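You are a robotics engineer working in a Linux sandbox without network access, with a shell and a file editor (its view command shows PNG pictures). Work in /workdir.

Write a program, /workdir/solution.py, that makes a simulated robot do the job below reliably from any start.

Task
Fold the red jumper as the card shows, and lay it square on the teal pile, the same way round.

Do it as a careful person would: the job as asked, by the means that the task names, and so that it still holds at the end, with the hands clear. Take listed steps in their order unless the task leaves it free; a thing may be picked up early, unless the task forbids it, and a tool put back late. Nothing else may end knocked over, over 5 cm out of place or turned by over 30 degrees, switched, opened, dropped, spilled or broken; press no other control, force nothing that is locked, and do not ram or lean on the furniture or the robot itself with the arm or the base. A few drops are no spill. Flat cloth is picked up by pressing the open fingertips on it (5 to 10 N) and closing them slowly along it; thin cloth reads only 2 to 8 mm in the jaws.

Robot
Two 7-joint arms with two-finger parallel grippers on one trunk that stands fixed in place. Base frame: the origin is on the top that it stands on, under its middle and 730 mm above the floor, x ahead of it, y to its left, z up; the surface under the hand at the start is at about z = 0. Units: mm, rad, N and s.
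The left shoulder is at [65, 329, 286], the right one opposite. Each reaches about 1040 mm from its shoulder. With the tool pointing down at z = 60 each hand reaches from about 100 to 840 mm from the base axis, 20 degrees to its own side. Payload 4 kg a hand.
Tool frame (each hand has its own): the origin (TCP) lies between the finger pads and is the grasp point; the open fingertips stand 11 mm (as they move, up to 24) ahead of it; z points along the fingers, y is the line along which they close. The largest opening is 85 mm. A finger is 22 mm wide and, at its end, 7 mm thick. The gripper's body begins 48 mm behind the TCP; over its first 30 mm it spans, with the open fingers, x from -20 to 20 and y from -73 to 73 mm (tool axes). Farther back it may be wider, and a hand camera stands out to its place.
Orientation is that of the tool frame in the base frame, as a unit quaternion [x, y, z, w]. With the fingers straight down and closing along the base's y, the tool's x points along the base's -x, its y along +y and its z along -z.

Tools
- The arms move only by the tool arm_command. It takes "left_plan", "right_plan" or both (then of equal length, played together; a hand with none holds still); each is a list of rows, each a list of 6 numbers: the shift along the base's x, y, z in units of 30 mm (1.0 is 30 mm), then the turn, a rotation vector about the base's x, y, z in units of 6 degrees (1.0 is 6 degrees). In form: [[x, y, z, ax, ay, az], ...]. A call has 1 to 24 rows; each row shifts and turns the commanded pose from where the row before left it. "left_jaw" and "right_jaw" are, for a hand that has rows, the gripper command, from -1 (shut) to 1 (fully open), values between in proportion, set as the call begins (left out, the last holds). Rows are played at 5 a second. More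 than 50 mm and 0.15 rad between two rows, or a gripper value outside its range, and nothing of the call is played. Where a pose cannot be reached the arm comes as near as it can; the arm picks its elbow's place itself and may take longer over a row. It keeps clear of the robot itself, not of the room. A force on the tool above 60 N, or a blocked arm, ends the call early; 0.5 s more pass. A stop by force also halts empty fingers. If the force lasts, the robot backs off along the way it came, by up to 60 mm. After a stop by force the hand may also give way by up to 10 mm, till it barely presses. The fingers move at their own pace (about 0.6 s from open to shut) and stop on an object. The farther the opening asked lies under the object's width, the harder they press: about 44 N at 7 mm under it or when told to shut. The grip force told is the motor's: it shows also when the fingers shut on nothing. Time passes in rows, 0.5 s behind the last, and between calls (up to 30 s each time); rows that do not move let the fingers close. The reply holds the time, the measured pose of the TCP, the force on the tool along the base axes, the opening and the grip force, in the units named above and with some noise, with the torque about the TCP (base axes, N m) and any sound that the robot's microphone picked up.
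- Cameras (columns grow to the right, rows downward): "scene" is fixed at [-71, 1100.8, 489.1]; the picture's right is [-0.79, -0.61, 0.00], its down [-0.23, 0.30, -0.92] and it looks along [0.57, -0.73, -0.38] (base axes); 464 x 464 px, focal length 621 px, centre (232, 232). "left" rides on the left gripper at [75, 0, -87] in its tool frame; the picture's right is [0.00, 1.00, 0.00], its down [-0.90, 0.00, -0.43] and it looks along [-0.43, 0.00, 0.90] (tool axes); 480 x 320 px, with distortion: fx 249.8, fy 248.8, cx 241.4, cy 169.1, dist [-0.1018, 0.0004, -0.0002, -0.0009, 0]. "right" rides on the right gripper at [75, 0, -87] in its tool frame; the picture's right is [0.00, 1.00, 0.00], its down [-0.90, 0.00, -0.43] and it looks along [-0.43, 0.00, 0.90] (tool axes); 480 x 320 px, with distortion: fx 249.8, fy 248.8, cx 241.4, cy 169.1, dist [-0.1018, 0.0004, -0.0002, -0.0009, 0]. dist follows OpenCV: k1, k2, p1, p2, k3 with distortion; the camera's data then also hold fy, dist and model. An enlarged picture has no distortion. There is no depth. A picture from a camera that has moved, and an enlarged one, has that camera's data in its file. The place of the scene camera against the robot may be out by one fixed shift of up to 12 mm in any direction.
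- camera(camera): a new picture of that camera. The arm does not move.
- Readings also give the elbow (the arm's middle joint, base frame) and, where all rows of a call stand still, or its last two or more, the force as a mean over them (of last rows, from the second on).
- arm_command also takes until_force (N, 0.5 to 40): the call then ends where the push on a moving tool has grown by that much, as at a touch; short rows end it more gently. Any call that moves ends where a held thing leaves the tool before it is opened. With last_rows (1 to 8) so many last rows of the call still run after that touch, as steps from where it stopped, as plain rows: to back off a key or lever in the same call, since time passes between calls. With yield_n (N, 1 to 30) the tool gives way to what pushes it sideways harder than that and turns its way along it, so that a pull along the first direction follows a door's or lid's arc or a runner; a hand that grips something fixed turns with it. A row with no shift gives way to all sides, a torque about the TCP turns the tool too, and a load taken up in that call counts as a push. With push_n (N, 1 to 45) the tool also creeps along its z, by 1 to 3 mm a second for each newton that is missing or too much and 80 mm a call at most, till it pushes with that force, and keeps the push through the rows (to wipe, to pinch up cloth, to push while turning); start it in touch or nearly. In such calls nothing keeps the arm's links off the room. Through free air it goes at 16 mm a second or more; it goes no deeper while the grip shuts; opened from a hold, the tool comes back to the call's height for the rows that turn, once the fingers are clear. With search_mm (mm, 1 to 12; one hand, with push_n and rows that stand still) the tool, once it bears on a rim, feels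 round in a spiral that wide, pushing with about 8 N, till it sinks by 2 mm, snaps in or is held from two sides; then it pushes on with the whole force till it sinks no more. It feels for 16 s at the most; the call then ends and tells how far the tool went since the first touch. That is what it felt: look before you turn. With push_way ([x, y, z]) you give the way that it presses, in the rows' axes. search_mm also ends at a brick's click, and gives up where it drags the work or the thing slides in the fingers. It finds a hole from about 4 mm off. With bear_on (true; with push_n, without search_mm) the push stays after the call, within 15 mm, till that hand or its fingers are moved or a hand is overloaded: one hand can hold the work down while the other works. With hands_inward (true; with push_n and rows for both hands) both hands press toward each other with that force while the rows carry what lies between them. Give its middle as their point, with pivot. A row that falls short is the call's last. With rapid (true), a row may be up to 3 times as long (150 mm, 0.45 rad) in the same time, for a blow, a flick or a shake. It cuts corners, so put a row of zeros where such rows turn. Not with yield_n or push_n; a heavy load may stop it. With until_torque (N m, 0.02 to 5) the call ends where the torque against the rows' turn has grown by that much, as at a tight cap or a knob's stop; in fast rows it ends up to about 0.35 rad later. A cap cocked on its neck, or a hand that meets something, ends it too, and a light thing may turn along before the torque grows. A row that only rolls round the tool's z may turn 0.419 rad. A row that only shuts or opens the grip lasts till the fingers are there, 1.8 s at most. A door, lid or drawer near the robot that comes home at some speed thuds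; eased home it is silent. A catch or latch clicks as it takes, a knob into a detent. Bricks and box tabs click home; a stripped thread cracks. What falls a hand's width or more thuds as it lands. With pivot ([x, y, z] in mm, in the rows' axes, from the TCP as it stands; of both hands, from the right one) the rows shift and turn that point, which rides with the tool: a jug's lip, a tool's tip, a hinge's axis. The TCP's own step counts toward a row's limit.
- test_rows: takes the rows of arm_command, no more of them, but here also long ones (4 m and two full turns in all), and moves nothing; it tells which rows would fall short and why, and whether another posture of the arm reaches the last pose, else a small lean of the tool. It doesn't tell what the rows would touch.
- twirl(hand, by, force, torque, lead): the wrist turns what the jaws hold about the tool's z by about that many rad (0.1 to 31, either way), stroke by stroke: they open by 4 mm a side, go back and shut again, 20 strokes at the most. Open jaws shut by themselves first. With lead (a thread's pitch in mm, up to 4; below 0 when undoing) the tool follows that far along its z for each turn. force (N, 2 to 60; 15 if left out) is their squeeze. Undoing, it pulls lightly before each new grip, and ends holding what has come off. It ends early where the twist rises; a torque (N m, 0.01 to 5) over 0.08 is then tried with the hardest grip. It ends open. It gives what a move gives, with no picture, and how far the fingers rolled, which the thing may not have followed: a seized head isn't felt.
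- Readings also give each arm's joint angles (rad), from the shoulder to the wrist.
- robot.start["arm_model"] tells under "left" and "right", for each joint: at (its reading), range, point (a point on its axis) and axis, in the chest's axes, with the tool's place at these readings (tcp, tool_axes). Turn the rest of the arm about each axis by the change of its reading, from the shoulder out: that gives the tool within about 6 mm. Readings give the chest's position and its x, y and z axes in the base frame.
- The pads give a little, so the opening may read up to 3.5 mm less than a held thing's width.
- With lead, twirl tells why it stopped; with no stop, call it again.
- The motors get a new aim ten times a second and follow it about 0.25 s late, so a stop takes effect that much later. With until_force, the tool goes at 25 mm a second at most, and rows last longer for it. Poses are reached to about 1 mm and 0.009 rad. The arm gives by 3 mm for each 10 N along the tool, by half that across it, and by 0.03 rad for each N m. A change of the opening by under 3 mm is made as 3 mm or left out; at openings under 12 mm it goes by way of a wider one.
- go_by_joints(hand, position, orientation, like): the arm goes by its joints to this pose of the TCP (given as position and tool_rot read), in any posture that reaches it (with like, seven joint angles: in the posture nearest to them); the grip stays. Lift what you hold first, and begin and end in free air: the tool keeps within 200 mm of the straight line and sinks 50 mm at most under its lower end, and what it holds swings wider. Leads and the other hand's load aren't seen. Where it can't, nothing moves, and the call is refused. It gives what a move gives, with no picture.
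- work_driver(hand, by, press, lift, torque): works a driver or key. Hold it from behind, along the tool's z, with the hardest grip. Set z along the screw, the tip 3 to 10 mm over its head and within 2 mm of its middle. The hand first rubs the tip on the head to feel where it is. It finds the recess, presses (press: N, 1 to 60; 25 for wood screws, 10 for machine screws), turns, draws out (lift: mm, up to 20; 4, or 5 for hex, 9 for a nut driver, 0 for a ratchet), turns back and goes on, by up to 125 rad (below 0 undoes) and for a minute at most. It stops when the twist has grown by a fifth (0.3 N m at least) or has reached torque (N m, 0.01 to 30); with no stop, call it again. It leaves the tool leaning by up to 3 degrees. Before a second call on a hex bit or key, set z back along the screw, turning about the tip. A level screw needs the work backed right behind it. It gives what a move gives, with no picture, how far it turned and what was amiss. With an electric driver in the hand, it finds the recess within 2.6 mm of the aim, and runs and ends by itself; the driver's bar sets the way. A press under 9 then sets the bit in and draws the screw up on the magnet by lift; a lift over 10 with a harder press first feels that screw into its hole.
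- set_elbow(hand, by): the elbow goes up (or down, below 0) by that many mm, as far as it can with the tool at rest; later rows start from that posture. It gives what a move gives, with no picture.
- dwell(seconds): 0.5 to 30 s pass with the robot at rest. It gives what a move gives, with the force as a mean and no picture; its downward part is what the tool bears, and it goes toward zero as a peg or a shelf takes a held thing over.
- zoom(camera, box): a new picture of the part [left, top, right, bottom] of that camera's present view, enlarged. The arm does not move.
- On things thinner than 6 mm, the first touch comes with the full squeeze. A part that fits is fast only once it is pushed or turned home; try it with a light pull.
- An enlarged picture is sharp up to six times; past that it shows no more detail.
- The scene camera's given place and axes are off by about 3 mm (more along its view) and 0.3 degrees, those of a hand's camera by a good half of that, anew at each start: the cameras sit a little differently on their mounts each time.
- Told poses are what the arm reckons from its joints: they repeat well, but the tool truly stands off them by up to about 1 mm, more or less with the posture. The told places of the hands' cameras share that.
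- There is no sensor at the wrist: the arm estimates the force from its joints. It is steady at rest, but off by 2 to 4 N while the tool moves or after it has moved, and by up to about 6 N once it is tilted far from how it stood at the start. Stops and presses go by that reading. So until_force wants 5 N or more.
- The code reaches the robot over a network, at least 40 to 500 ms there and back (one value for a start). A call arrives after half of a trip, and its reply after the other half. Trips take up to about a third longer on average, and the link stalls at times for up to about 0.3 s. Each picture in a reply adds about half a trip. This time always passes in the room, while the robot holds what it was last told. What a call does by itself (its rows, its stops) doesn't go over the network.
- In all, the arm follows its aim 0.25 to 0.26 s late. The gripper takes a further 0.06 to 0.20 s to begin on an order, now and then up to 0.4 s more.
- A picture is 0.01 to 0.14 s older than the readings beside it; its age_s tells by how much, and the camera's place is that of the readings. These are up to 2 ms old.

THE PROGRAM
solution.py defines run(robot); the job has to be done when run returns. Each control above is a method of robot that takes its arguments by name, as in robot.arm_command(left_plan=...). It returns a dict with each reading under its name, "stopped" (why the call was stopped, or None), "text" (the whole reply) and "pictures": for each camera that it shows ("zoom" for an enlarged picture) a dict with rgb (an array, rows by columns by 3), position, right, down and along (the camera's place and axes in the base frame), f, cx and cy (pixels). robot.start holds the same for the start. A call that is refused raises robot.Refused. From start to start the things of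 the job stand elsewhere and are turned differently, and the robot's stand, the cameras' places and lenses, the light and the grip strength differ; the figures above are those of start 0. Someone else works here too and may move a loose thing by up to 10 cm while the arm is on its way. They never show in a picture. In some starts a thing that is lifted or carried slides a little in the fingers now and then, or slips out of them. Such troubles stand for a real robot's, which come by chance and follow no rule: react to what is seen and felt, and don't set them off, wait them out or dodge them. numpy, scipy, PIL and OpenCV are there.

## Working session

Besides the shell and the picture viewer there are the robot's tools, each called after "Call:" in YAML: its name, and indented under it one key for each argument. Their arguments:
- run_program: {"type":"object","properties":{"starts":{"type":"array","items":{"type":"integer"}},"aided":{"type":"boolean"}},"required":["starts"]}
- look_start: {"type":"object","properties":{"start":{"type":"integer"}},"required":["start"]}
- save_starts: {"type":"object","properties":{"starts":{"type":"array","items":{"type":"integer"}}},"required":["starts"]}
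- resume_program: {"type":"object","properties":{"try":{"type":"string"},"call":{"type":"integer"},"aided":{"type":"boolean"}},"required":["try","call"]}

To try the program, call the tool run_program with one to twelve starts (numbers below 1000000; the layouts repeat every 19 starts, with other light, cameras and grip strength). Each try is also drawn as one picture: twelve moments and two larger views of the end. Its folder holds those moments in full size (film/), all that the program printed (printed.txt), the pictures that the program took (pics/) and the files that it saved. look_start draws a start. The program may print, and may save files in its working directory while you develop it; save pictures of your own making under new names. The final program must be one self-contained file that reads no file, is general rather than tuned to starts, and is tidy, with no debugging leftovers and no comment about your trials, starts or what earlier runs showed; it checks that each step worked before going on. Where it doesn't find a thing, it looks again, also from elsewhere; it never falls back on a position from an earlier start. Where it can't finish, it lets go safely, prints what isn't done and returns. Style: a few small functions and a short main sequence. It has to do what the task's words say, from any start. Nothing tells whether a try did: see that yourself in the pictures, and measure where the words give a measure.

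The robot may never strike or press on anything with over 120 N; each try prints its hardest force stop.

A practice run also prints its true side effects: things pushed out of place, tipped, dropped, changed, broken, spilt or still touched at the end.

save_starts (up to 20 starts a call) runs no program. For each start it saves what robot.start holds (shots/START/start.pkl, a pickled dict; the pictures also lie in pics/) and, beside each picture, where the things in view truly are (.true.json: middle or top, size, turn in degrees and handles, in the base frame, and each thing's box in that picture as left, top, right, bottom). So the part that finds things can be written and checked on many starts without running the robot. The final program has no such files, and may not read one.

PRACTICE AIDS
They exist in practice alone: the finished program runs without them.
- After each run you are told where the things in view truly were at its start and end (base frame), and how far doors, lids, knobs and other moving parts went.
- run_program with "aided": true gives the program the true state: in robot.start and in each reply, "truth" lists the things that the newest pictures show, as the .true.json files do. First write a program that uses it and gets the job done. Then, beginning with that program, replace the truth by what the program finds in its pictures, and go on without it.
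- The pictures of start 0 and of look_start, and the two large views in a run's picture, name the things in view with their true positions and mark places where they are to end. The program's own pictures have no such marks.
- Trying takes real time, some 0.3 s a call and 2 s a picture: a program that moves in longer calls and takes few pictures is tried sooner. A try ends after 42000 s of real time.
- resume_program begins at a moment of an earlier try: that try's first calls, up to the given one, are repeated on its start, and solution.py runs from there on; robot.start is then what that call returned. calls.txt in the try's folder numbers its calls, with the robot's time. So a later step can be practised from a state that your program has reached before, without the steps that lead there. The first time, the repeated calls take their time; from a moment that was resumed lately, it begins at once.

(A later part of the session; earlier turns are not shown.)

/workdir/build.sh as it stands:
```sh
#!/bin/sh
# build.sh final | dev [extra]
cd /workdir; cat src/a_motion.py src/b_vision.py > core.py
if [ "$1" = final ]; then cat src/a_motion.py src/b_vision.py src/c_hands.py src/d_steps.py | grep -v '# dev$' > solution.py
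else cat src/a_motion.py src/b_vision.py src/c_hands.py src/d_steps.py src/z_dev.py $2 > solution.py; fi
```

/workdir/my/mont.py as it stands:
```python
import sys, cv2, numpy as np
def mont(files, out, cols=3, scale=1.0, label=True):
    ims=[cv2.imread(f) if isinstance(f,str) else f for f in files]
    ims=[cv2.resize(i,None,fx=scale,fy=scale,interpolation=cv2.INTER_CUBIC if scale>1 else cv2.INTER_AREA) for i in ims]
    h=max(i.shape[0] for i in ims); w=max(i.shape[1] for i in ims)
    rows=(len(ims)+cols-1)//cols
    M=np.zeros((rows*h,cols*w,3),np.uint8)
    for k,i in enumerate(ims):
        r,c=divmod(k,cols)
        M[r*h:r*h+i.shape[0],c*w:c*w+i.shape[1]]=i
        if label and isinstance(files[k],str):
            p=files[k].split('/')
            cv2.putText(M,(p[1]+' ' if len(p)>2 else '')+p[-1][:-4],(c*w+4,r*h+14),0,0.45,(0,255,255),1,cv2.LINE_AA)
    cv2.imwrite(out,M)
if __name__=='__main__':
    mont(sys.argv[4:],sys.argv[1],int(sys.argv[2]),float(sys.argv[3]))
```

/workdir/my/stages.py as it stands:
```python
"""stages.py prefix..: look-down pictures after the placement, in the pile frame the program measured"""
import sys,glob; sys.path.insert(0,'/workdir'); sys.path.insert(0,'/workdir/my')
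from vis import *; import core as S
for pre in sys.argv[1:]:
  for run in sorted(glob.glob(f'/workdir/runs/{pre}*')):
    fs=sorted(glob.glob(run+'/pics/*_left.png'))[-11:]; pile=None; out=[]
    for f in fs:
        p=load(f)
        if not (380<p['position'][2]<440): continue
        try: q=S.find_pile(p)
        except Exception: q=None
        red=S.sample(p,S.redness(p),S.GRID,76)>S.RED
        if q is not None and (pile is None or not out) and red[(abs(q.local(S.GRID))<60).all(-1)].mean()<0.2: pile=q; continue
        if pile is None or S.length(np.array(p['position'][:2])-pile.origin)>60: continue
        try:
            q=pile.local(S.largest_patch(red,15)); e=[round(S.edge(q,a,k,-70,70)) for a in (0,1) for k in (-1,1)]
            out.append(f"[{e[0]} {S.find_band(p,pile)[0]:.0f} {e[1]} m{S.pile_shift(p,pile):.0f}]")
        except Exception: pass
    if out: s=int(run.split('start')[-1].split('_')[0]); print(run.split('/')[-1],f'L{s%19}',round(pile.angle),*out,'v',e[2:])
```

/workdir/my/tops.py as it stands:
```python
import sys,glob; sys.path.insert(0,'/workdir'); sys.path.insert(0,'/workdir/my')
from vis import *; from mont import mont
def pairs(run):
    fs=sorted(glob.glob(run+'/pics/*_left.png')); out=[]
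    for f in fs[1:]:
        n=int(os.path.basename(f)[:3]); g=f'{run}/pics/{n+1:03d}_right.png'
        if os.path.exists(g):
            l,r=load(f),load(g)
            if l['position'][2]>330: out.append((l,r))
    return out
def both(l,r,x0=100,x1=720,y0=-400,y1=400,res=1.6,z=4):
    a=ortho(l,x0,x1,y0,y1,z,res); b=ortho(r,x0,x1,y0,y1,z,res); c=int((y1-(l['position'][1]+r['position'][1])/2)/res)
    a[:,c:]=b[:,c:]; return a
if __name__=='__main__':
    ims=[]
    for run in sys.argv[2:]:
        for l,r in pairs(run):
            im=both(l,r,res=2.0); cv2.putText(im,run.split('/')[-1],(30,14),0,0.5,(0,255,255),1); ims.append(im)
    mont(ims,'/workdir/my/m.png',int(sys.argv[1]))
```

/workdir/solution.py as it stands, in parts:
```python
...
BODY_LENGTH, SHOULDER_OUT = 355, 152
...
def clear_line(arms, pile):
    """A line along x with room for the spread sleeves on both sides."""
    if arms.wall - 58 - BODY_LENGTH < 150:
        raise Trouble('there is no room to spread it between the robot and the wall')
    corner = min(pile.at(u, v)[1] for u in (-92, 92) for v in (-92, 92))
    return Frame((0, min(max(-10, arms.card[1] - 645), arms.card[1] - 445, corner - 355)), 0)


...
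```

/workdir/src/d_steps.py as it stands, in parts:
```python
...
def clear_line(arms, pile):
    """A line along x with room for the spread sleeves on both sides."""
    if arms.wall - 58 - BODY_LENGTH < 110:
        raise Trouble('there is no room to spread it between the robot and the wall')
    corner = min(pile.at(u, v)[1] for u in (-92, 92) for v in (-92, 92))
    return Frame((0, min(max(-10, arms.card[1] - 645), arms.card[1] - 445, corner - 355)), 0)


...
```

View /workdir/my/m.png

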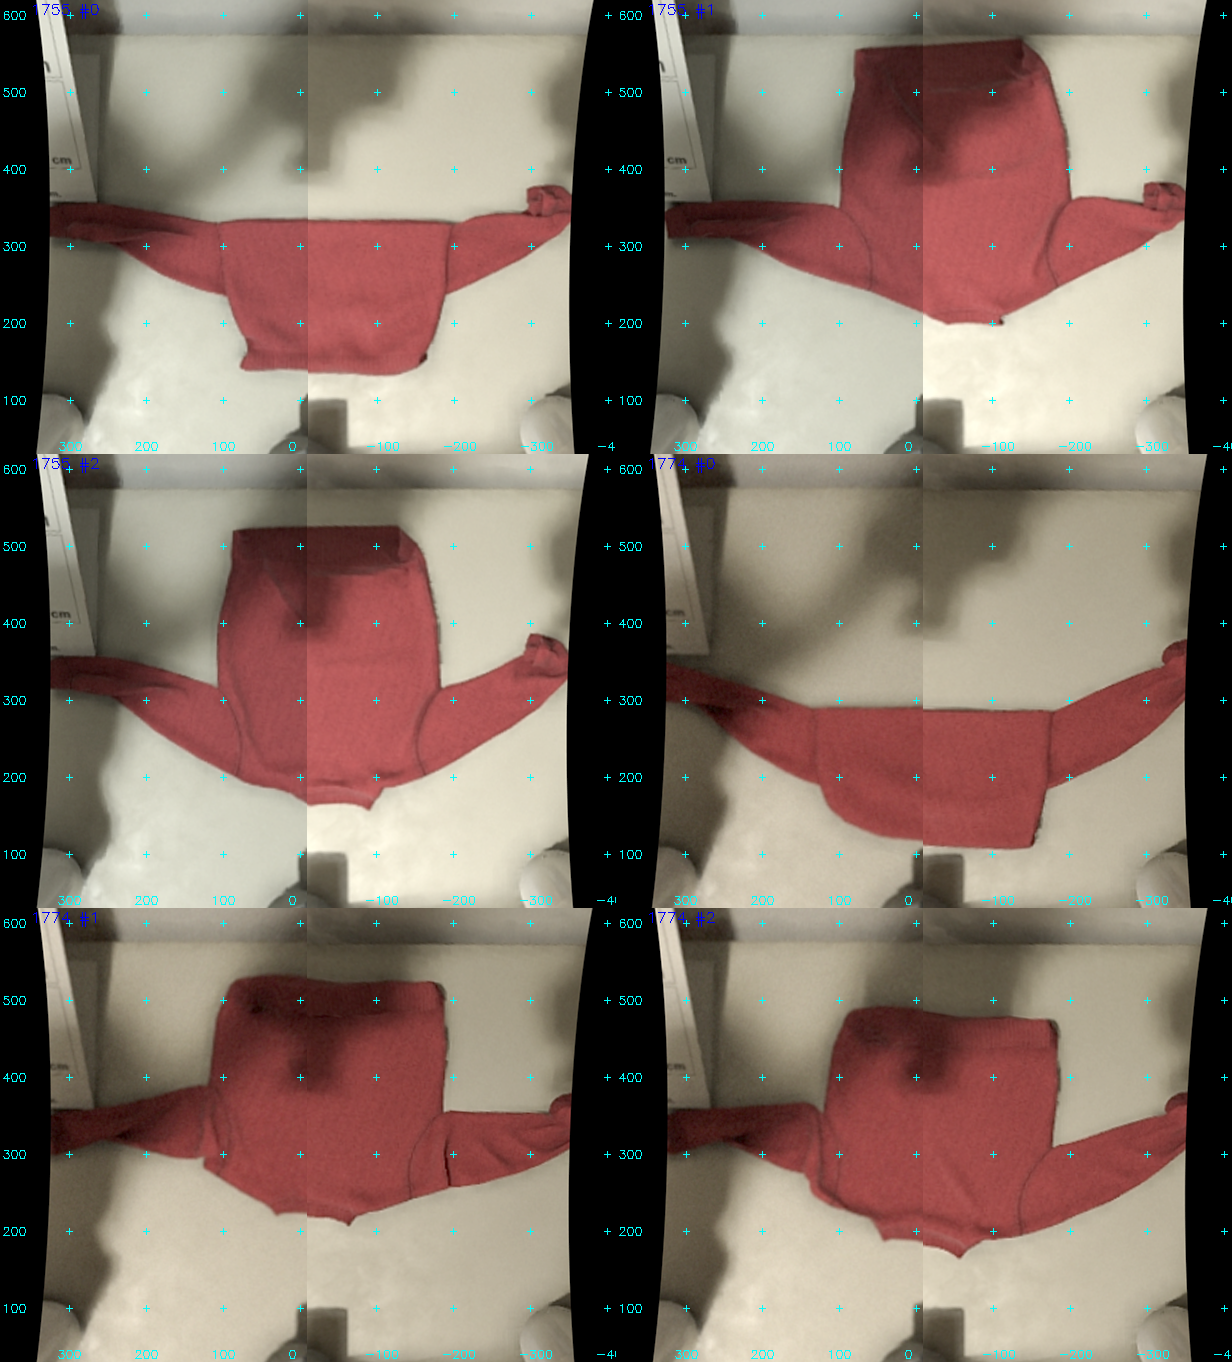

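View /workdir/runs/050_start1755/film.png

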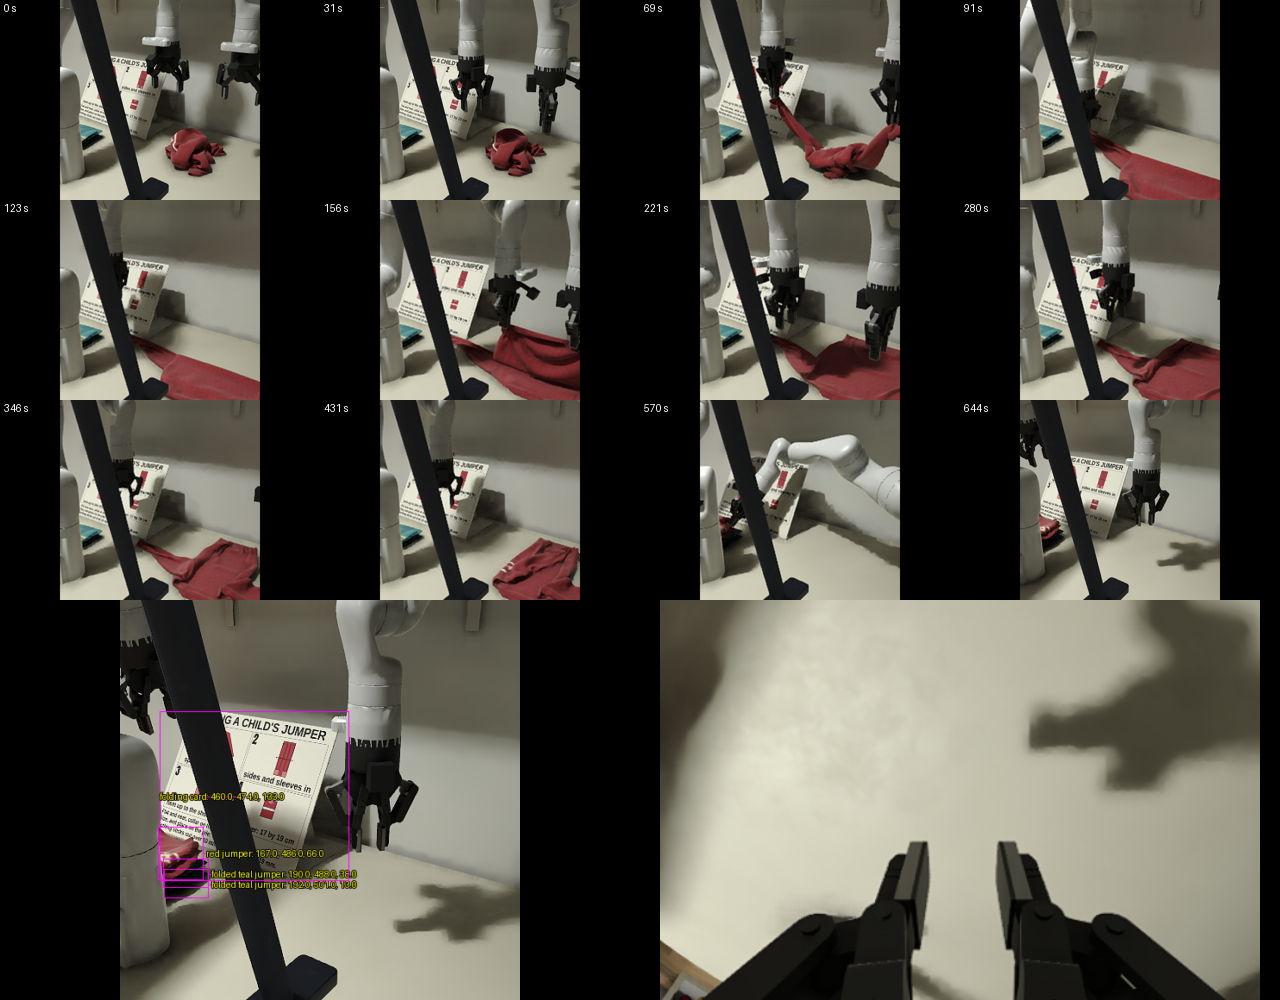

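```bash
cd /workdir && python3 - <<'E'
import sys; sys.path.insert(0,'my'); from ed import *
sub(D,"    if arms.wall - 58 - BODY_LENGTH < 110:","    if arms.wall - 58 - BODY_LENGTH < 150:")
E
./build.sh final && cmp solution.py old/solution050.py && echo same
```

```text
same
```

Call:
run_program:
  starts: [1691,1692,1693,1694,1695,1696,1697,1698,1699,1700,1701,1702]

```text
start 1691: the program ran to its end; ended at 375 s after 185 calls; force stops 0; side effects: none; picture: runs/052_start1691/film.png
truly, at the start (base frame, mm): red jumper middle [374.0, 121.0, 24.0], its own corners (two of the hem, then the upper outer ends) [[390.0, 217.0, 5.0], [460.0, 32.0, 3.0], [397.0, 77.0, 9.0], [319.0, 117.0, 3.0]], the middle of its top edge [440.0, 143.0, 1.0], 20% lying open; folding card middle [558.0, 605.0, 133.0], turned -88.0 degrees; folded teal jumper middle [288.0, 611.0, 38.0], turned -74.0 degrees; folded teal jumper middle [289.0, 633.0, 13.0], turned -77.0 degrees
truly, at the end (base frame, mm): red jumper middle [276.0, 610.0, 66.0], its own corners (two of the hem, then the upper outer ends) [[271.0, 547.0, 70.0], [250.0, 582.0, 67.0], [346.0, 594.0, 62.0], [307.0, 672.0, 62.0]], the middle of its top edge [371.0, 637.0, 57.0], 22% lying open; folded teal jumper middle [288.0, 611.0, 38.0], turned -74.0 degrees; folded teal jumper middle [289.0, 633.0, 13.0], turned -77.0 degrees; folding card middle [558.0, 605.0, 133.0], turned -88.0 degrees

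start 1692: the program ran to its end; ended at 353 s after 187 calls; force stops 0; side effects: none; picture: runs/052_start1692/film.png
truly, at the start (base frame, mm): red jumper middle [493.0, 283.0, 24.0], its own corners (two of the hem, then the upper outer ends) [[519.0, 377.0, 5.0], [569.0, 186.0, 3.0], [512.0, 237.0, 9.0], [439.0, 285.0, 3.0]], the middle of its top edge [561.0, 298.0, 1.0], 20% lying open; folding card middle [610.0, 670.0, 133.0], turned -90.0 degrees; folded teal jumper middle [336.0, 649.0, 38.0], turned -54.0 degrees; folded teal jumper middle [338.0, 664.0, 13.0], turned -56.0 degrees
truly, at the end (base frame, mm): red jumper middle [324.0, 642.0, 67.0], its own corners (two of the hem, then the upper outer ends) [[316.0, 581.0, 63.0], [311.0, 628.0, 61.0], [380.0, 665.0, 60.0], [339.0, 705.0, 63.0]], the middle of its top edge [402.0, 699.0, 67.0], 21% lying open; folded teal jumper middle [336.0, 649.0, 38.0], turned -54.0 degrees; folded teal jumper middle [338.0, 664.0, 13.0], turned -56.0 degrees; folding card middle [610.0, 670.0, 133.0], turned -90.0 degrees

start 1693: the program ran to its end; ended at 441 s after 189 calls; force stops 0; side effects: none; picture: runs/052_start1693/film.png
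truly, at the start (base frame, mm): red jumper middle [384.0, -32.0, 24.0], its own corners (two of the hem, then the upper outer ends) [[404.0, 64.0, 5.0], [466.0, -124.0, 3.0], [405.0, -76.0, 9.0], [329.0, -33.0, 3.0]], the middle of its top edge [451.0, -12.0, 1.0], 20% lying open; folding card middle [554.0, 309.0, 133.0], turned -91.0 degrees
truly, at the end (base frame, mm): red jumper middle [255.0, 431.0, 66.0], its own corners (two of the hem, then the upper outer ends) [[200.0, 400.0, 72.0], [235.0, 435.0, 67.0], [295.0, 356.0, 60.0], [323.0, 455.0, 65.0]], the middle of its top edge [350.0, 384.0, 56.0], 23% lying open; folded teal jumper middle [274.0, 418.0, 38.0], turned -115.0 degrees; folded teal jumper middle [278.0, 421.0, 13.0], turned -118.0 degrees; folding card middle [554.0, 309.0, 133.0], turned -91.0 degrees

start 1694: the program ran to its end; ended at 333 s after 163 calls; force stops 0; side effects: none; picture: runs/052_start1694/film.png
truly, at the start (base frame, mm): red jumper middle [531.0, 23.0, 24.0], its own corners (two of the hem, then the upper outer ends) [[514.0, 119.0, 5.0], [641.0, -33.0, 3.0], [567.0, -10.0, 9.0], [480.0, 1.0, 3.0]], the middle of its top edge [586.0, 65.0, 1.0], 20% lying open; folding card middle [604.0, 410.0, 133.0], turned -89.0 degrees; folded teal jumper middle [326.0, 434.0, 38.0], turned -102.0 degrees; folded teal jumper middle [333.0, 440.0, 13.0], turned -105.0 degrees
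truly, at the end (base frame, mm): red jumper middle [305.0, 442.0, 66.0], its own corners (two of the hem, then the upper outer ends) [[259.0, 441.0, 69.0], [278.0, 470.0, 66.0], [363.0, 388.0, 63.0], [362.0, 445.0, 56.0]], the middle of its top edge [409.0, 415.0, 57.0], 21% lying open; folded teal jumper middle [327.0, 434.0, 38.0], turned -103.0 degrees; folded teal jumper middle [333.0, 440.0, 13.0], turned -105.0 degrees; folding card middle [604.0, 410.0, 133.0], turned -89.0 degrees

start 1695: the program ran to its end; ended at 42 s after 13 calls; force stops 0; side effects: none; picture: runs/052_start1695/film.png
truly, at the start (base frame, mm): red jumper middle [293.0, 299.0, 24.0], its own corners (two of the hem, then the upper outer ends) [[265.0, 393.0, 5.0], [409.0, 258.0, 3.0], [333.0, 271.0, 9.0], [246.0, 272.0, 3.0]], the middle of its top edge [343.0, 348.0, 1.0], 20% lying open
truly, at the end (base frame, mm): red jumper middle [293.0, 299.0, 24.0], its own corners (two of the hem, then the upper outer ends) [[265.0, 393.0, 5.0], [409.0, 258.0, 3.0], [333.0, 271.0, 9.0], [246.0, 272.0, 3.0]], the middle of its top edge [343.0, 348.0, 1.0], 20% lying open; folded teal jumper middle [122.0, 725.0, 38.0], turned -71.0 degrees; folded teal jumper middle [122.0, 746.0, 13.0], turned -73.0 degrees; folding card middle [411.0, 722.0, 133.0], turned -91.0 degrees
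The jumper is not folded onto the pile: there is no room to spread it between the robot and the wall

start 1696: the program ran to its end; ended at 405 s after 212 calls; force stops 0; side effects: none; picture: runs/052_start1696/film.png
truly, at the start (base frame, mm): red jumper middle [423.0, -104.0, 24.0], its own corners (two of the hem, then the upper outer ends) [[455.0, -12.0, 5.0], [494.0, -206.0, 3.0], [439.0, -151.0, 9.0], [369.0, -99.0, 3.0]], the middle of its top edge [492.0, -93.0, 1.0], 20% lying open; crank wheel middle [530.0, 135.0, 654.0], turned -90.0 degrees; folding card middle [557.0, 319.0, 133.0], turned -89.0 degrees; folded teal jumper middle [288.0, 343.0, 38.0], turned -71.0 degrees; folded teal jumper middle [289.0, 363.0, 13.0], turned -74.0 degrees; ball winder base middle [525.0, 365.0, 679.0], turned -90.0 degrees; winder project board middle [570.0, 360.0, 644.0], turned -90.0 degrees
truly, at the end (base frame, mm): red jumper middle [258.0, 341.0, 66.0], its own corners (two of the hem, then the upper outer ends) [[241.0, 271.0, 60.0], [243.0, 335.0, 68.0], [327.0, 335.0, 57.0], [295.0, 370.0, 63.0]], the middle of its top edge [365.0, 373.0, 56.0], 22% lying open; folded teal jumper middle [288.0, 343.0, 38.0], turned -71.0 degrees; folded teal jumper middle [289.0, 363.0, 13.0], turned -74.0 degrees; folding card middle [557.0, 319.0, 133.0], turned -89.0 degrees; ball winder base middle [525.0, 365.0, 679.0], turned -90.0 degrees; winder project board middle [570.0, 360.0, 644.0], turned -90.0 degrees; crank wheel middle [530.0, 135.0, 654.0], turned -90.0 degrees

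start 1697: the program ran to its end; ended at 354 s after 169 calls; force stops 0; side effects: none; picture: runs/052_start1697/film.png
truly, at the start (base frame, mm): red jumper middle [479.0, -91.0, 24.0], its own corners (two of the hem, then the upper outer ends) [[520.0, -2.0, 5.0], [540.0, -199.0, 3.0], [491.0, -139.0, 9.0], [426.0, -80.0, 3.0]], the middle of its top edge [549.0, -86.0, 1.0], 20% lying open; folded teal jumper middle [331.0, 268.0, 38.0], turned -66.0 degrees; folding card middle [614.0, 325.0, 133.0], turned -89.0 degrees; folded teal jumper middle [331.0, 287.0, 13.0], turned -69.0 degrees
truly, at the end (base frame, mm): red jumper middle [311.0, 264.0, 66.0], its own corners (two of the hem, then the upper outer ends) [[317.0, 190.0, 64.0], [299.0, 259.0, 71.0], [383.0, 253.0, 57.0], [341.0, 322.0, 65.0]], the middle of its top edge [409.0, 306.0, 55.0], 22% lying open; folded teal jumper middle [331.0, 268.0, 38.0], turned -66.0 degrees; folded teal jumper middle [331.0, 287.0, 13.0], turned -69.0 degrees; folding card middle [614.0, 325.0, 133.0], turned -89.0 degrees

start 1698: the program ran to its end; ended at 643 s after 323 calls; force stops 0; side effects: none; picture: runs/052_start1698/film.png
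truly, at the start (base frame, mm): red jumper middle [355.0, 73.0, 24.0], its own corners (two of the hem, then the upper outer ends) [[355.0, 171.0, 5.0], [455.0, -1.0, 3.0], [386.0, 34.0, 9.0], [302.0, 60.0, 3.0]], the middle of its top edge [417.0, 106.0, 1.0], 20% lying open; folding card middle [459.0, 474.0, 133.0], turned -92.0 degrees; folded teal jumper middle [186.0, 491.0, 38.0], turned -83.0 degrees; folded teal jumper middle [189.0, 505.0, 13.0], turned -85.0 degrees
truly, at the end (base frame, mm): red jumper middle [160.0, 486.0, 66.0], its own corners (two of the hem, then the upper outer ends) [[122.0, 433.0, 70.0], [143.0, 468.0, 73.0], [217.0, 475.0, 61.0], [218.0, 534.0, 64.0]], the middle of its top edge [273.0, 491.0, 53.0], 23% lying open; folded teal jumper middle [186.0, 491.0, 38.0], turned -83.0 degrees; folded teal jumper middle [189.0, 505.0, 13.0], turned -85.0 degrees; folding card middle [459.0, 474.0, 133.0], turned -92.0 degrees

start 1699: the program ran to its end; ended at 355 s after 164 calls; force stops 0; side effects: none; picture: runs/052_start1699/film.png
truly, at the start (base frame, mm): red jumper middle [486.0, -28.0, 24.0], its own corners (two of the hem, then the upper outer ends) [[475.0, 69.0, 5.0], [593.0, -89.0, 3.0], [520.0, -63.0, 9.0], [434.0, -46.0, 3.0]], the middle of its top edge [544.0, 12.0, 1.0], 20% lying open; folding card middle [614.0, 417.0, 133.0], turned -91.0 degrees; folded teal jumper middle [334.0, 461.0, 38.0], turned -109.0 degrees; folded teal jumper middle [339.0, 465.0, 13.0], turned -112.0 degrees
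truly, at the end (base frame, mm): red jumper middle [318.0, 470.0, 66.0], its own corners (two of the hem, then the upper outer ends) [[276.0, 454.0, 62.0], [302.0, 498.0, 68.0], [360.0, 404.0, 61.0], [363.0, 476.0, 59.0]], the middle of its top edge [419.0, 436.0, 56.0], 22% lying open; folded teal jumper middle [339.0, 457.0, 38.0], turned -111.0 degrees; folded teal jumper middle [342.0, 462.0, 13.0], turned -114.0 degrees; folding card middle [614.0, 417.0, 133.0], turned -91.0 degrees

start 1700: the program ran to its end; ended at 405 s after 197 calls; force stops 0; side effects: none; picture: runs/052_start1700/film.png
truly, at the start (base frame, mm): red jumper middle [459.0, 272.0, 24.0], its own corners (two of the hem, then the upper outer ends) [[469.0, 369.0, 5.0], [550.0, 189.0, 3.0], [485.0, 230.0, 9.0], [404.0, 265.0, 3.0]], the middle of its top edge [524.0, 298.0, 1.0], 20% lying open; folded teal jumper middle [330.0, 678.0, 38.0], turned -81.0 degrees; folding card middle [610.0, 702.0, 133.0], turned -90.0 degrees; folded teal jumper middle [333.0, 694.0, 13.0], turned -84.0 degrees
truly, at the end (base frame, mm): red jumper middle [318.0, 671.0, 67.0], its own corners (two of the hem, then the upper outer ends) [[285.0, 651.0, 78.0], [296.0, 662.0, 73.0], [388.0, 648.0, 61.0], [370.0, 705.0, 70.0]], the middle of its top edge [420.0, 689.0, 62.0], 20% lying open; folded teal jumper middle [335.0, 676.0, 38.0], turned -83.0 degrees; folded teal jumper middle [338.0, 690.0, 13.0], turned -85.0 degrees; folding card middle [610.0, 702.0, 133.0], turned -90.0 degrees

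start 1701: the program ran to its end; ended at 476 s after 245 calls; force stops 0; side effects: none; picture: runs/052_start1701/film.png
truly, at the start (base frame, mm): red jumper middle [417.0, 257.0, 24.0], its own corners (two of the hem, then the upper outer ends) [[463.0, 343.0, 5.0], [471.0, 146.0, 3.0], [426.0, 208.0, 9.0], [364.0, 271.0, 3.0]], the middle of its top edge [487.0, 257.0, 1.0], 20% lying open
truly, at the end (base frame, mm): red jumper middle [211.0, 655.0, 65.0], its own corners (two of the hem, then the upper outer ends) [[153.0, 653.0, 70.0], [203.0, 658.0, 63.0], [233.0, 610.0, 63.0], [269.0, 668.0, 59.0]], the middle of its top edge [299.0, 597.0, 56.0], 23% lying open; folded teal jumper middle [229.0, 645.0, 38.0], turned -122.0 degrees; folded teal jumper middle [236.0, 647.0, 13.0], turned -125.0 degrees; folding card middle [509.0, 670.0, 133.0], turned -90.0 degrees

start 1702: the program ran to its end; ended at 384 s after 164 calls; force stops 0; side effects: none; picture: runs/052_start1702/film.png
truly, at the start (base frame, mm): red jumper middle [429.0, -15.0, 24.0], its own corners (two of the hem, then the upper outer ends) [[421.0, 83.0, 5.0], [534.0, -79.0, 3.0], [462.0, -51.0, 9.0], [377.0, -32.0, 3.0]], the middle of its top edge [488.0, 23.0, 1.0], 20% lying open; folding card middle [607.0, 362.0, 133.0], turned -89.0 degrees; folded teal jumper middle [336.0, 388.0, 38.0], turned -93.0 degrees; folded teal jumper middle [344.0, 396.0, 13.0], turned -95.0 degrees
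truly, at the end (base frame, mm): red jumper middle [329.0, 388.0, 67.0], its own corners (two of the hem, then the upper outer ends) [[297.0, 357.0, 65.0], [325.0, 390.0, 56.0], [374.0, 377.0, 60.0], [386.0, 436.0, 63.0]], the middle of its top edge [431.0, 380.0, 58.0], 22% lying open; folded teal jumper middle [347.0, 396.0, 38.0], turned -86.0 degrees; folded teal jumper middle [351.0, 404.0, 13.0], turned -89.0 degrees; folding card middle [607.0, 362.0, 133.0], turned -89.0 degrees
```

```bash
cd /workdir && cmp solution.py old/solution050.py && grep -c '^169[1-9]' my/ends.txt; grep -q '^1691 ' my/ends.txt || cat >> my/ends.txt <<E
1691 371 637 57 288 611 -74
1692 402 699 67 336 649 -54
1693 350 384 56 274 418 -115
1694 409 415 57 327 434 -103
1696 365 373 56 288 343 -71
1697 409 306 55 331 268 -66
1698 273 491 53 186 491 -83
1699 419 436 56 339 457 -111
1700 420 689 62 335 676 -83
1701 299 597 56 229 645 -122
1702 431 380 58 347 396 -86
E
python3 my/judge.py 4 052 ""
```

```text
0
1691 L0 219 edges [-69, 92, -84, 85] box [-70. -89.] [93. 88.] neck [87.  2.] 57.0 band [9. 3.]
1692 L1 222 edges [-74, 81, -76, 82] box [-81. -81.] [94. 91.] neck [83.  2.] 67.0 band [4. 8.]
1693 L2 225 edges [-87, 75, -91, 83] box [-89. -94.] [84. 91.] neck [83.  1.] 56.0 band [ 0. -0.]
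1694 L3 195 edges [-89, 79, -75, 79] box [-91. -84.] [86. 84.] neck [84. -0.] 57.0 band [3. 2.]
1696 L5 247 edges [-90, 76, -79, 86] box [-91. -82.] [82. 95.] neck [83.  3.] 56.0 band [ 1. -1.]
1697 L6 200 edges [-79, 82, -79, 91] box [-81. -85.] [87. 96.] neck [87.  3.] 55.0 band [6. 0.]
1698 L7 368 edges [-86, 82, -91, 82] box [-87. -98.] [91. 85.] neck [ 86. -11.] 53.0 band [ 9. -4.]
1699 L8 197 edges [-85, 77, -84, 84] box [-85. -86.] [83. 90.] neck [82.  9.] 56.0 band [-1. -1.]
1700 L9 234 edges [-76, 82, -77, 76] box [-77. -84.] [88. 78.] neck [86.  3.] 62.0 band [5. 3.]
1701 L10 283 edges [-81, 85, -87, 84] box [-81. -96.] [89. 88.] neck [85. -4.] 56.0 band [ 8. -2.]
1702 L11 198 edges [-75, 89, -86, 80] box [-76. -90.] [93. 81.] neck [ 83. -22.] 58.0 band [ 5. -3.]
```

View /workdir/my/m.png

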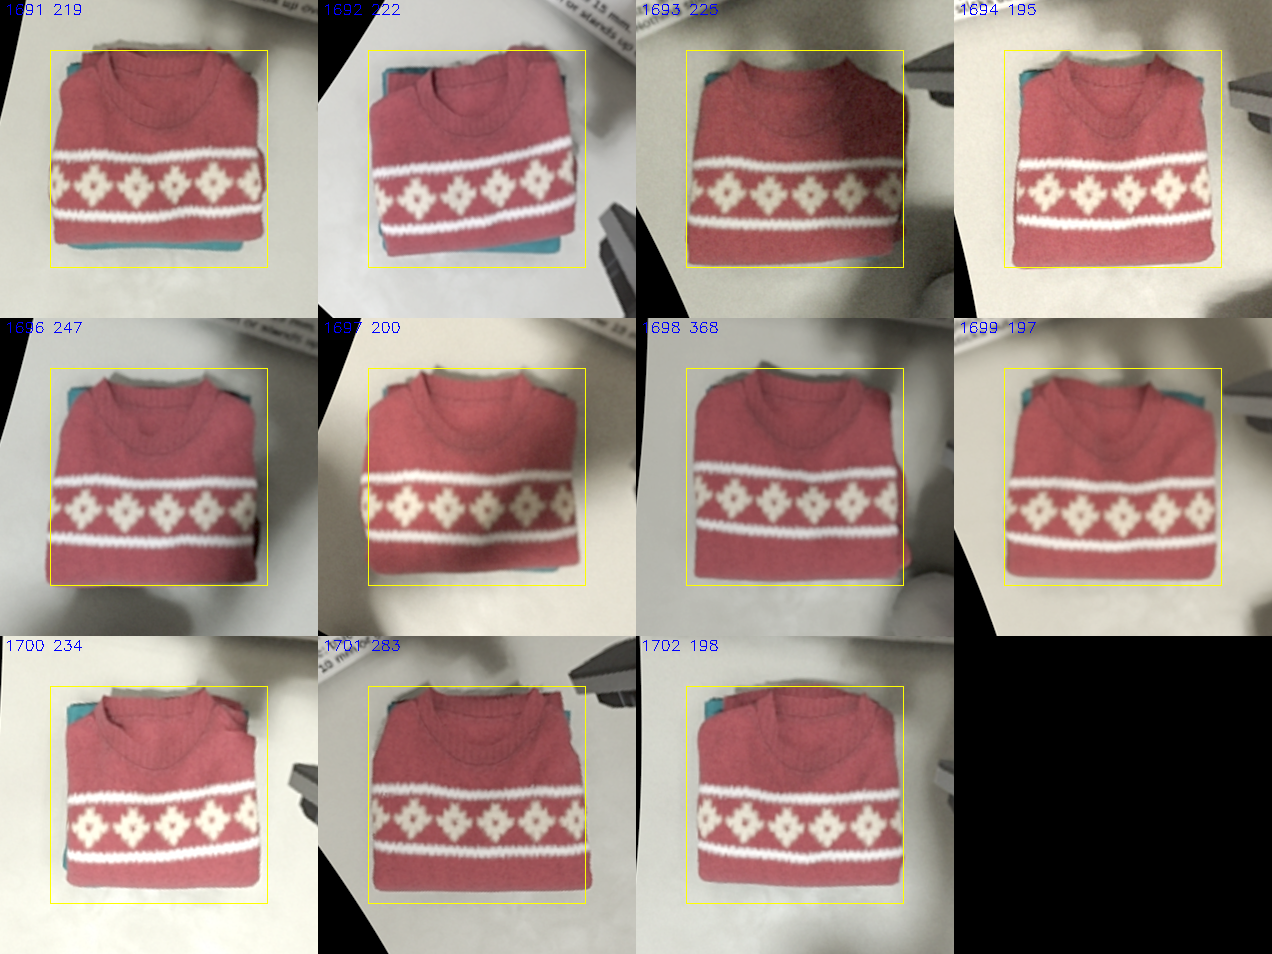

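```bash
cd /workdir; python3 my/stages.py 041 042 044 048 050 052 | sort -k3,3n; cat my/precomb.py
```

```text
050_start1682 L10 -33 [-99 -21 70 m1] [-96 -13 73 m1] [-88 -0 77 m1] [-86 5 82 m0] [-85 5 81 m0] [-87 5 82 m0] [-87 5 81 m0] [-87 5 81 m0] v [-82, 87]
041_start1530 L10 -32 [-91 -23 82 m0] [-83 -2 84 m0] [-80 5 84 m0] [-78 7 85 m0] [-82 5 84 m0] v [-77, 100]
042_start1534 L14 -32 [-97 -20 73 m0] [-74 22 90 m0] [-79 18 89 m0] v [-79, 82]
044_start1663 L10 -32 [-85 -2 81 m0] [-82 4 83 m0] [-80 10 87 m0] [-83 7 87 m0] v [-73, 92]
044_start1667 L14 -32 [-90 -2 77 m0] [-90 -1 78 m0] [-86 7 81 m0] [-89 6 81 m0] v [-81, 84]
050_start1686 L14 -32 [-92 -21 82 m0] [-84 -4 82 m0] [-80 3 83 m0] [-80 4 83 m0] [-79 5 83 m0] [-82 4 84 m0] [-81 4 84 m0] [-82 5 84 m0] v [-81, 83]
052_start1701 L10 -32 [-86 -3 81 m0] [-86 -3 82 m0] [-81 7 83 m0] [-83 5 82 m0] [-83 5 82 m0] [-83 5 82 m0] v [-86, 85]
041_start1522 L2 -25 [-81 -2 87 m0] [-74 14 89 m0] [-76 13 89 m0] v [-75, 88]
042_start1537 L17 -25 [-89 -9 68 m1] [-81 6 81 m0] [-78 10 85 m0] [-81 9 85 m0] v [-86, 82]
048_start1670 L17 -25 [-93 -13 66 m1] [-83 8 84 m0] [-81 11 88 m0] [-84 11 88 m0] v [-78, 93]
048_start1674 L2 -25 [-76 11 79 m0] [-76 11 82 m0] [-72 15 85 m0] [-76 12 85 m0] v [-91, 85]
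052_start1693 L2 -25 [-85 -6 73 m0] [-84 -2 75 m0] [-78 8 82 m0] [-83 5 80 m0] [-83 5 81 m0] [-82 5 80 m0] v [-90, 86]
050_start1689 L17 -24 [-85 -20 61 m0] [-77 -1 77 m0] [-73 6 81 m0] [-78 2 80 m0] [-78 2 80 m0] [-78 2 80 m0] [-78 2 79 m0] v [-82, 79]
042_start1532 L12 -21 [-93 -18 71 m1] [-83 2 80 m0] [-79 10 86 m0] [-83 8 84 m0] v [-84, 81]
044_start1665 L12 -21 [-88 -8 70 m1] [-81 7 81 m0] [-84 4 80 m0] v [-75, 84]
050_start1684 L12 -21 [-84 -6 80 m0] [-83 -4 81 m0] [-76 9 87 m0] [-80 5 85 m0] [-80 5 85 m0] [-80 5 85 m0] v [-90, 72]
041_start1528 L8 -19 [-85 -13 73 m1] [-77 4 80 m0] [-75 6 82 m0] [-79 4 82 m0] v [-77, 86]
042_start1535 L15 -19 [-85 -8 76 m2] [-85 -6 76 m1] [-77 8 81 m0] [-81 4 80 m0] v [-78, 89]
044_start1661 L8 -19 [-86 -13 78 m0] [-76 6 83 m0] [-73 11 87 m0] [-78 8 85 m0] v [-81, 90]
050_start1687 L15 -19 [-85 -6 84 m0] [-83 -4 85 m0] [-74 10 90 m0] [-78 7 90 m0] [-78 7 90 m0] [-78 7 90 m0] v [-84, 87]
052_start1699 L8 -19 [-86 -9 74 m0] [-86 -8 74 m0] [-75 9 84 m0] [-79 6 83 m0] [-79 6 83 m0] [-79 5 83 m0] v [-83, 84]
048_start1680 L8 -18 [-83 -3 76 m0] [-83 -2 76 m0] [-65 16 91 m0] [-69 14 92 m0] v [-78, 84]
041_start1523 L3 -12 [-82 -14 64 m0] [-72 9 83 m0] [-77 6 81 m0] v [-78, 84]
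048_start1675 L3 -12 [-94 -16 67 m2] [-94 -15 67 m2] [-79 5 83 m10] [-81 4 82 m11] v [-73, 87]
052_start1694 L3 -12 [-87 -2 78 m1] [-87 1 79 m0] [-82 9 84 m0] [-85 7 83 m0] [-85 7 83 m0] [-85 7 83 m0] v [-77, 78]
042_start1538 L18 -7 [-94 -11 68 m0] [-92 -9 69 m0] [-76 14 87 m0] [-79 12 84 m0] v [-80, 90]
048_start1671 L18 -7 [-83 -2 80 m0] [-82 -1 80 m0] [-72 11 89 m0] [-76 10 89 m0] v [-77, 84]
050_start1690 L18 -7 [-86 -15 68 m0] [-79 2 79 m0] [-75 10 84 m0] [-80 6 81 m0] [-80 6 81 m0] [-80 6 81 m0] v [-82, 85]
041_start1531 L11 -2 [-90 -6 75 m0] [-72 30 92 m0] [-74 26 94 m0] [-77 24 94 m0] v [-90, 80]
044_start1664 L11 -2 [-90 -13 78 m0] [-82 2 80 m0] [-81 5 81 m0] [-80 6 82 m0] [-80 7 82 m0] [-84 5 82 m0] v [-83, 88]
050_start1683 L11 -2 [-92 -15 64 m1] [-83 2 80 m0] [-79 10 84 m0] [-82 7 84 m0] [-82 8 84 m0] [-83 7 84 m0] [-82 8 84 m0] [-82 8 84 m0] v [-71, 89]
052_start1702 L11 -2 [-79 -5 82 m0] [-79 -4 82 m0] [-63 13 98 m0] [-69 11 96 m0] [-69 11 98 m0] [-69 11 98 m0] v [-76, 89]
042_start1536 L16 0 [-97 -20 64 m2] [-97 -20 62 m2] [-59 20 96 m34] [-65 13 94 m34] v [-63, 98]
044_start1666 L13 0 [-88 -9 77 m1] [-88 -7 79 m1] [-80 6 85 m0] [-82 6 85 m0] v [-88, 85]
050_start1685 L13 0 [-89 -3 70 m2] [-89 -2 72 m2] [-81 8 80 m0] [-85 8 80 m0] [-85 8 80 m0] [-85 8 80 m0] [-85 8 80 m0] [-85 8 80 m0] v [-92, 89]
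050_start1688 L16 0 [-88 -11 76 m1] [-83 -2 78 m1] [-77 10 84 m0] [-80 8 84 m0] [-80 9 84 m0] [-80 8 82 m0] v [-85, 80]
042_start1533 L13 1 [-96 -24 75 m1] [-81 8 82 m0] [-85 6 82 m0] v [-70, 91]
044_start1669 L16 2 [-76 -13 69 m0] [-63 16 91 m0] [-70 10 85 m0] v [-70, 85]
042_start1641 L7 7 [-104 -24 58 m2] [-98 -10 71 m2] [-94 -1 78 m1] [-92 0 80 m1] [-93 3 81 m0] v [-88, 92]
050_start1793 L7 7 [-91 -10 70 m1] [-91 -10 71 m1] [-84 2 79 m0] [-85 -1 77 m0] [-84 2 79 m0] [-86 2 79 m0] [-86 2 79 m0] [-86 2 79 m0] v [-87, 80]
041_start1527 L7 8 [-90 12 82 m0] [-88 13 87 m0] [-90 11 86 m0] v [-97, 92]
042_start1565 L7 8 [-92 -4 69 m0] [-92 -3 69 m1] [-87 5 79 m0] [-87 6 80 m0] [-87 7 80 m0] v [-71, 93]
042_start1584 L7 8 [-99 -16 72 m1] [-83 18 93 m0] [-86 17 94 m0] v [-80, 83]
042_start1603 L7 8 [-105 -12 65 m2] [-104 -1 78 m1] [-104 -1 79 m1] [-104 -1 79 m1] [-104 -2 79 m1] v [-72, 103]
042_start1622 L7 8 [-107 -24 55 m0] [-95 5 81 m0] [-94 9 85 m0] [-95 7 84 m0] v [-87, 92]
044_start1660 L7 8 [-80 6 82 m0] [-80 8 84 m0] [-82 6 83 m0] v [-77, 88]
048_start1679 L7 8 [-94 -11 62 m2] [-94 -10 63 m2] [-92 -8 69 m2] [-92 -6 70 m2] [-87 0 76 m1] [-90 -0 77 m1] v [-73, 103]
050_start1755 L7 8 [-85 4 81 m0] [-85 4 85 m0] [-79 11 91 m0] [-82 11 91 m0] [-82 11 91 m0] [-82 11 91 m0] v [-87, 86]
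050_start1774 L7 8 [-88 -9 70 m0] [-81 4 81 m0] [-77 11 87 m0] [-80 9 85 m0] [-80 9 85 m0] [-80 9 85 m0] [-80 9 85 m0] v [-90, 90]
044_start1662 L9 9 [-87 -8 71 m2] [-86 -7 71 m2] [-80 6 80 m0] [-83 4 79 m0] v [-76, 83]
048_start1681 L9 9 [-84 -4 77 m0] [-83 -2 79 m0] [-68 12 92 m0] [-73 10 92 m0] v [-74, 82]
052_start1698 L7 9 [-84 9 81 m0] [-85 9 81 m0] [-88 7 80 m0] [-88 7 80 m0] [-88 7 80 m0] v [-85, 88]
052_start1700 L9 9 [-80 -4 73 m0] [-79 -2 74 m0] [-69 12 87 m0] [-72 10 87 m6] [-72 9 86 m5] [-72 9 86 m5] v [-80, 74]
041_start1529 L9 10 [-94 -17 73 m0] [-86 -2 78 m0] [-81 8 82 m0] [-84 5 81 m0] v [-68, 87]
041_start1520 L0 16 [-102 -26 63 m1] [-75 24 89 m0] [-80 22 89 m0] v [-73, 83]
048_start1672 L0 16 [-83 -12 73 m1] [-72 7 86 m0] [-77 3 84 m0] v [-72, 90]
052_start1691 L0 16 [-73 -0 88 m0] [-72 2 88 m0] [-67 10 90 m0] [-71 7 90 m0] [-71 7 90 m0] [-71 7 90 m0] [-71 7 90 m0] v [-84, 84]
041_start1525 L5 19 [-90 -20 64 m0] [-83 -4 73 m0] [-74 8 83 m0] [-79 5 83 m0] v [-89, 89]
044_start1658 L5 19 [-86 -6 71 m0] [-86 -5 70 m0] [-79 7 77 m0] [-83 6 78 m0] v [-74, 84]
048_start1677 L5 19 [-82 -6 73 m0] [-82 -6 73 m0] [-78 3 76 m0] [-76 6 78 m0] [-79 4 77 m0] v [-87, 89]
052_start1696 L5 19 [-98 -17 69 m0] [-97 -14 70 m0] [-88 1 76 m0] [-86 5 79 m0] [-85 6 79 m0] [-88 5 79 m0] [-87 4 79 m0] [-87 4 79 m0] [-87 4 79 m0] v [-80, 85]
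041_start1526 L6 24 [-103 -24 56 m0] [-102 -21 56 m0] [-87 4 78 m0] [-86 5 78 m0] [-89 4 79 m0] v [-88, 86]
044_start1659 L6 24 [-86 -9 71 m0] [-86 -8 72 m0] [-80 5 78 m0] [-78 8 79 m0] [-83 4 79 m0] v [-80, 87]
048_start1678 L6 24 [-89 -18 69 m0] [-72 15 85 m0] [-70 17 87 m0] [-76 14 86 m0] v [-74, 93]
052_start1697 L6 25 [-86 -13 72 m1] [-77 4 80 m0] [-73 10 86 m0] [-78 7 84 m0] [-77 7 84 m0] [-77 7 84 m0] [-77 7 84 m0] v [-82, 88]
041_start1521 L1 36 [-77 3 79 m1] [-74 10 86 m0] [-77 8 85 m0] v [-79, 93]
048_start1673 L1 36 [-84 -7 71 m0] [-78 6 82 m0] [-76 9 85 m0] [-80 7 84 m0] v [-73, 84]
052_start1692 L1 37 [-73 -3 70 m0] [-72 0 77 m0] [-68 8 82 m0] [-73 4 81 m0] [-73 5 82 m0] [-73 5 81 m0] v [-77, 81]
"""precomb.py cols "idx.." prefix..: look-down pictures after the placement"""
import sys,glob; sys.path.insert(0,'/workdir'); sys.path.insert(0,'/workdir/my')
from vis import *; import core as S
from mont import mont
from final import rect
ims=[]
for pre in sys.argv[3:]:
  for run in sorted(glob.glob(f'/workdir/runs/{pre}*')):
    fs=sorted(glob.glob(run+'/pics/*_left.png'))[-12:]; pile=None; out=[]
    for f in fs:
        p=load(f)
        if not (380<p['position'][2]<440): continue
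        try: q=S.find_pile(p)
        except Exception: q=None
        red=S.sample(p,S.redness(p),S.GRID,76)>S.RED
        if q is not None and (pile is None or not out) and red[(abs(q.local(S.GRID))<60).all(-1)].mean()<0.2: pile=q; continue
        if pile is None or S.length(np.array(p['position'][:2])-pile.origin)>60: continue
        out.append(p)
    for i in map(int,sys.argv[2].split()):
        if out: im=rect(out[i],pile.origin,pile.angle,res=float(os.environ.get('RES',1.15))); cv2.putText(im,run.split('start')[-1]+f' {i}',(4,14),0,0.5,(255,0,0),1); ims.append(im)
mont(ims,'/workdir/my/m.png',int(sys.argv[1]))
```

View /workdir/runs/052_start1692/film.png

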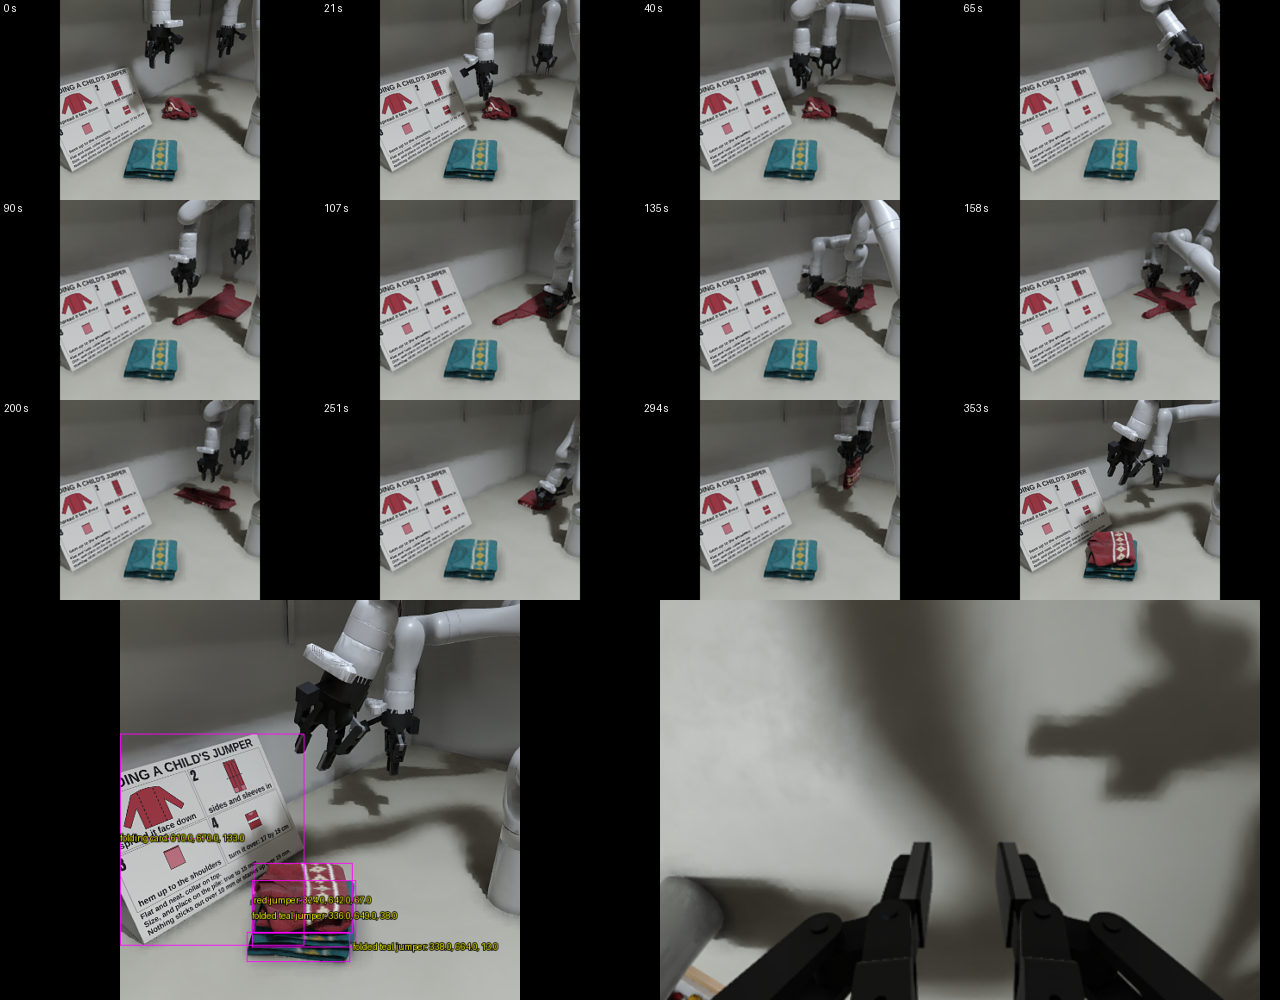

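```bash
cd /workdir && cmp solution.py runs/052_start1702/solution.py && cmp solution.py runs/050_start1755/solution.py && echo "identical to the tested file"; python3 -m py_compile solution.py && echo compiles; grep -nE "truth|open\(|# dev|say\(|log\(arms|traceback|import " solution.py; grep -n "print(" solution.py; cat runs/05[02]_*/printed.txt
```

```text
identical to the tested file
compiles
8:from functools import partial
10:import cv2
11:import numpy as np
12:from scipy.spatial.transform import Rotation, Slerp
1112:        print(f'The jumper is not folded onto the pile: {trouble}')
The jumper is not folded onto the pile: there is no room to spread it between the robot and the wall
```

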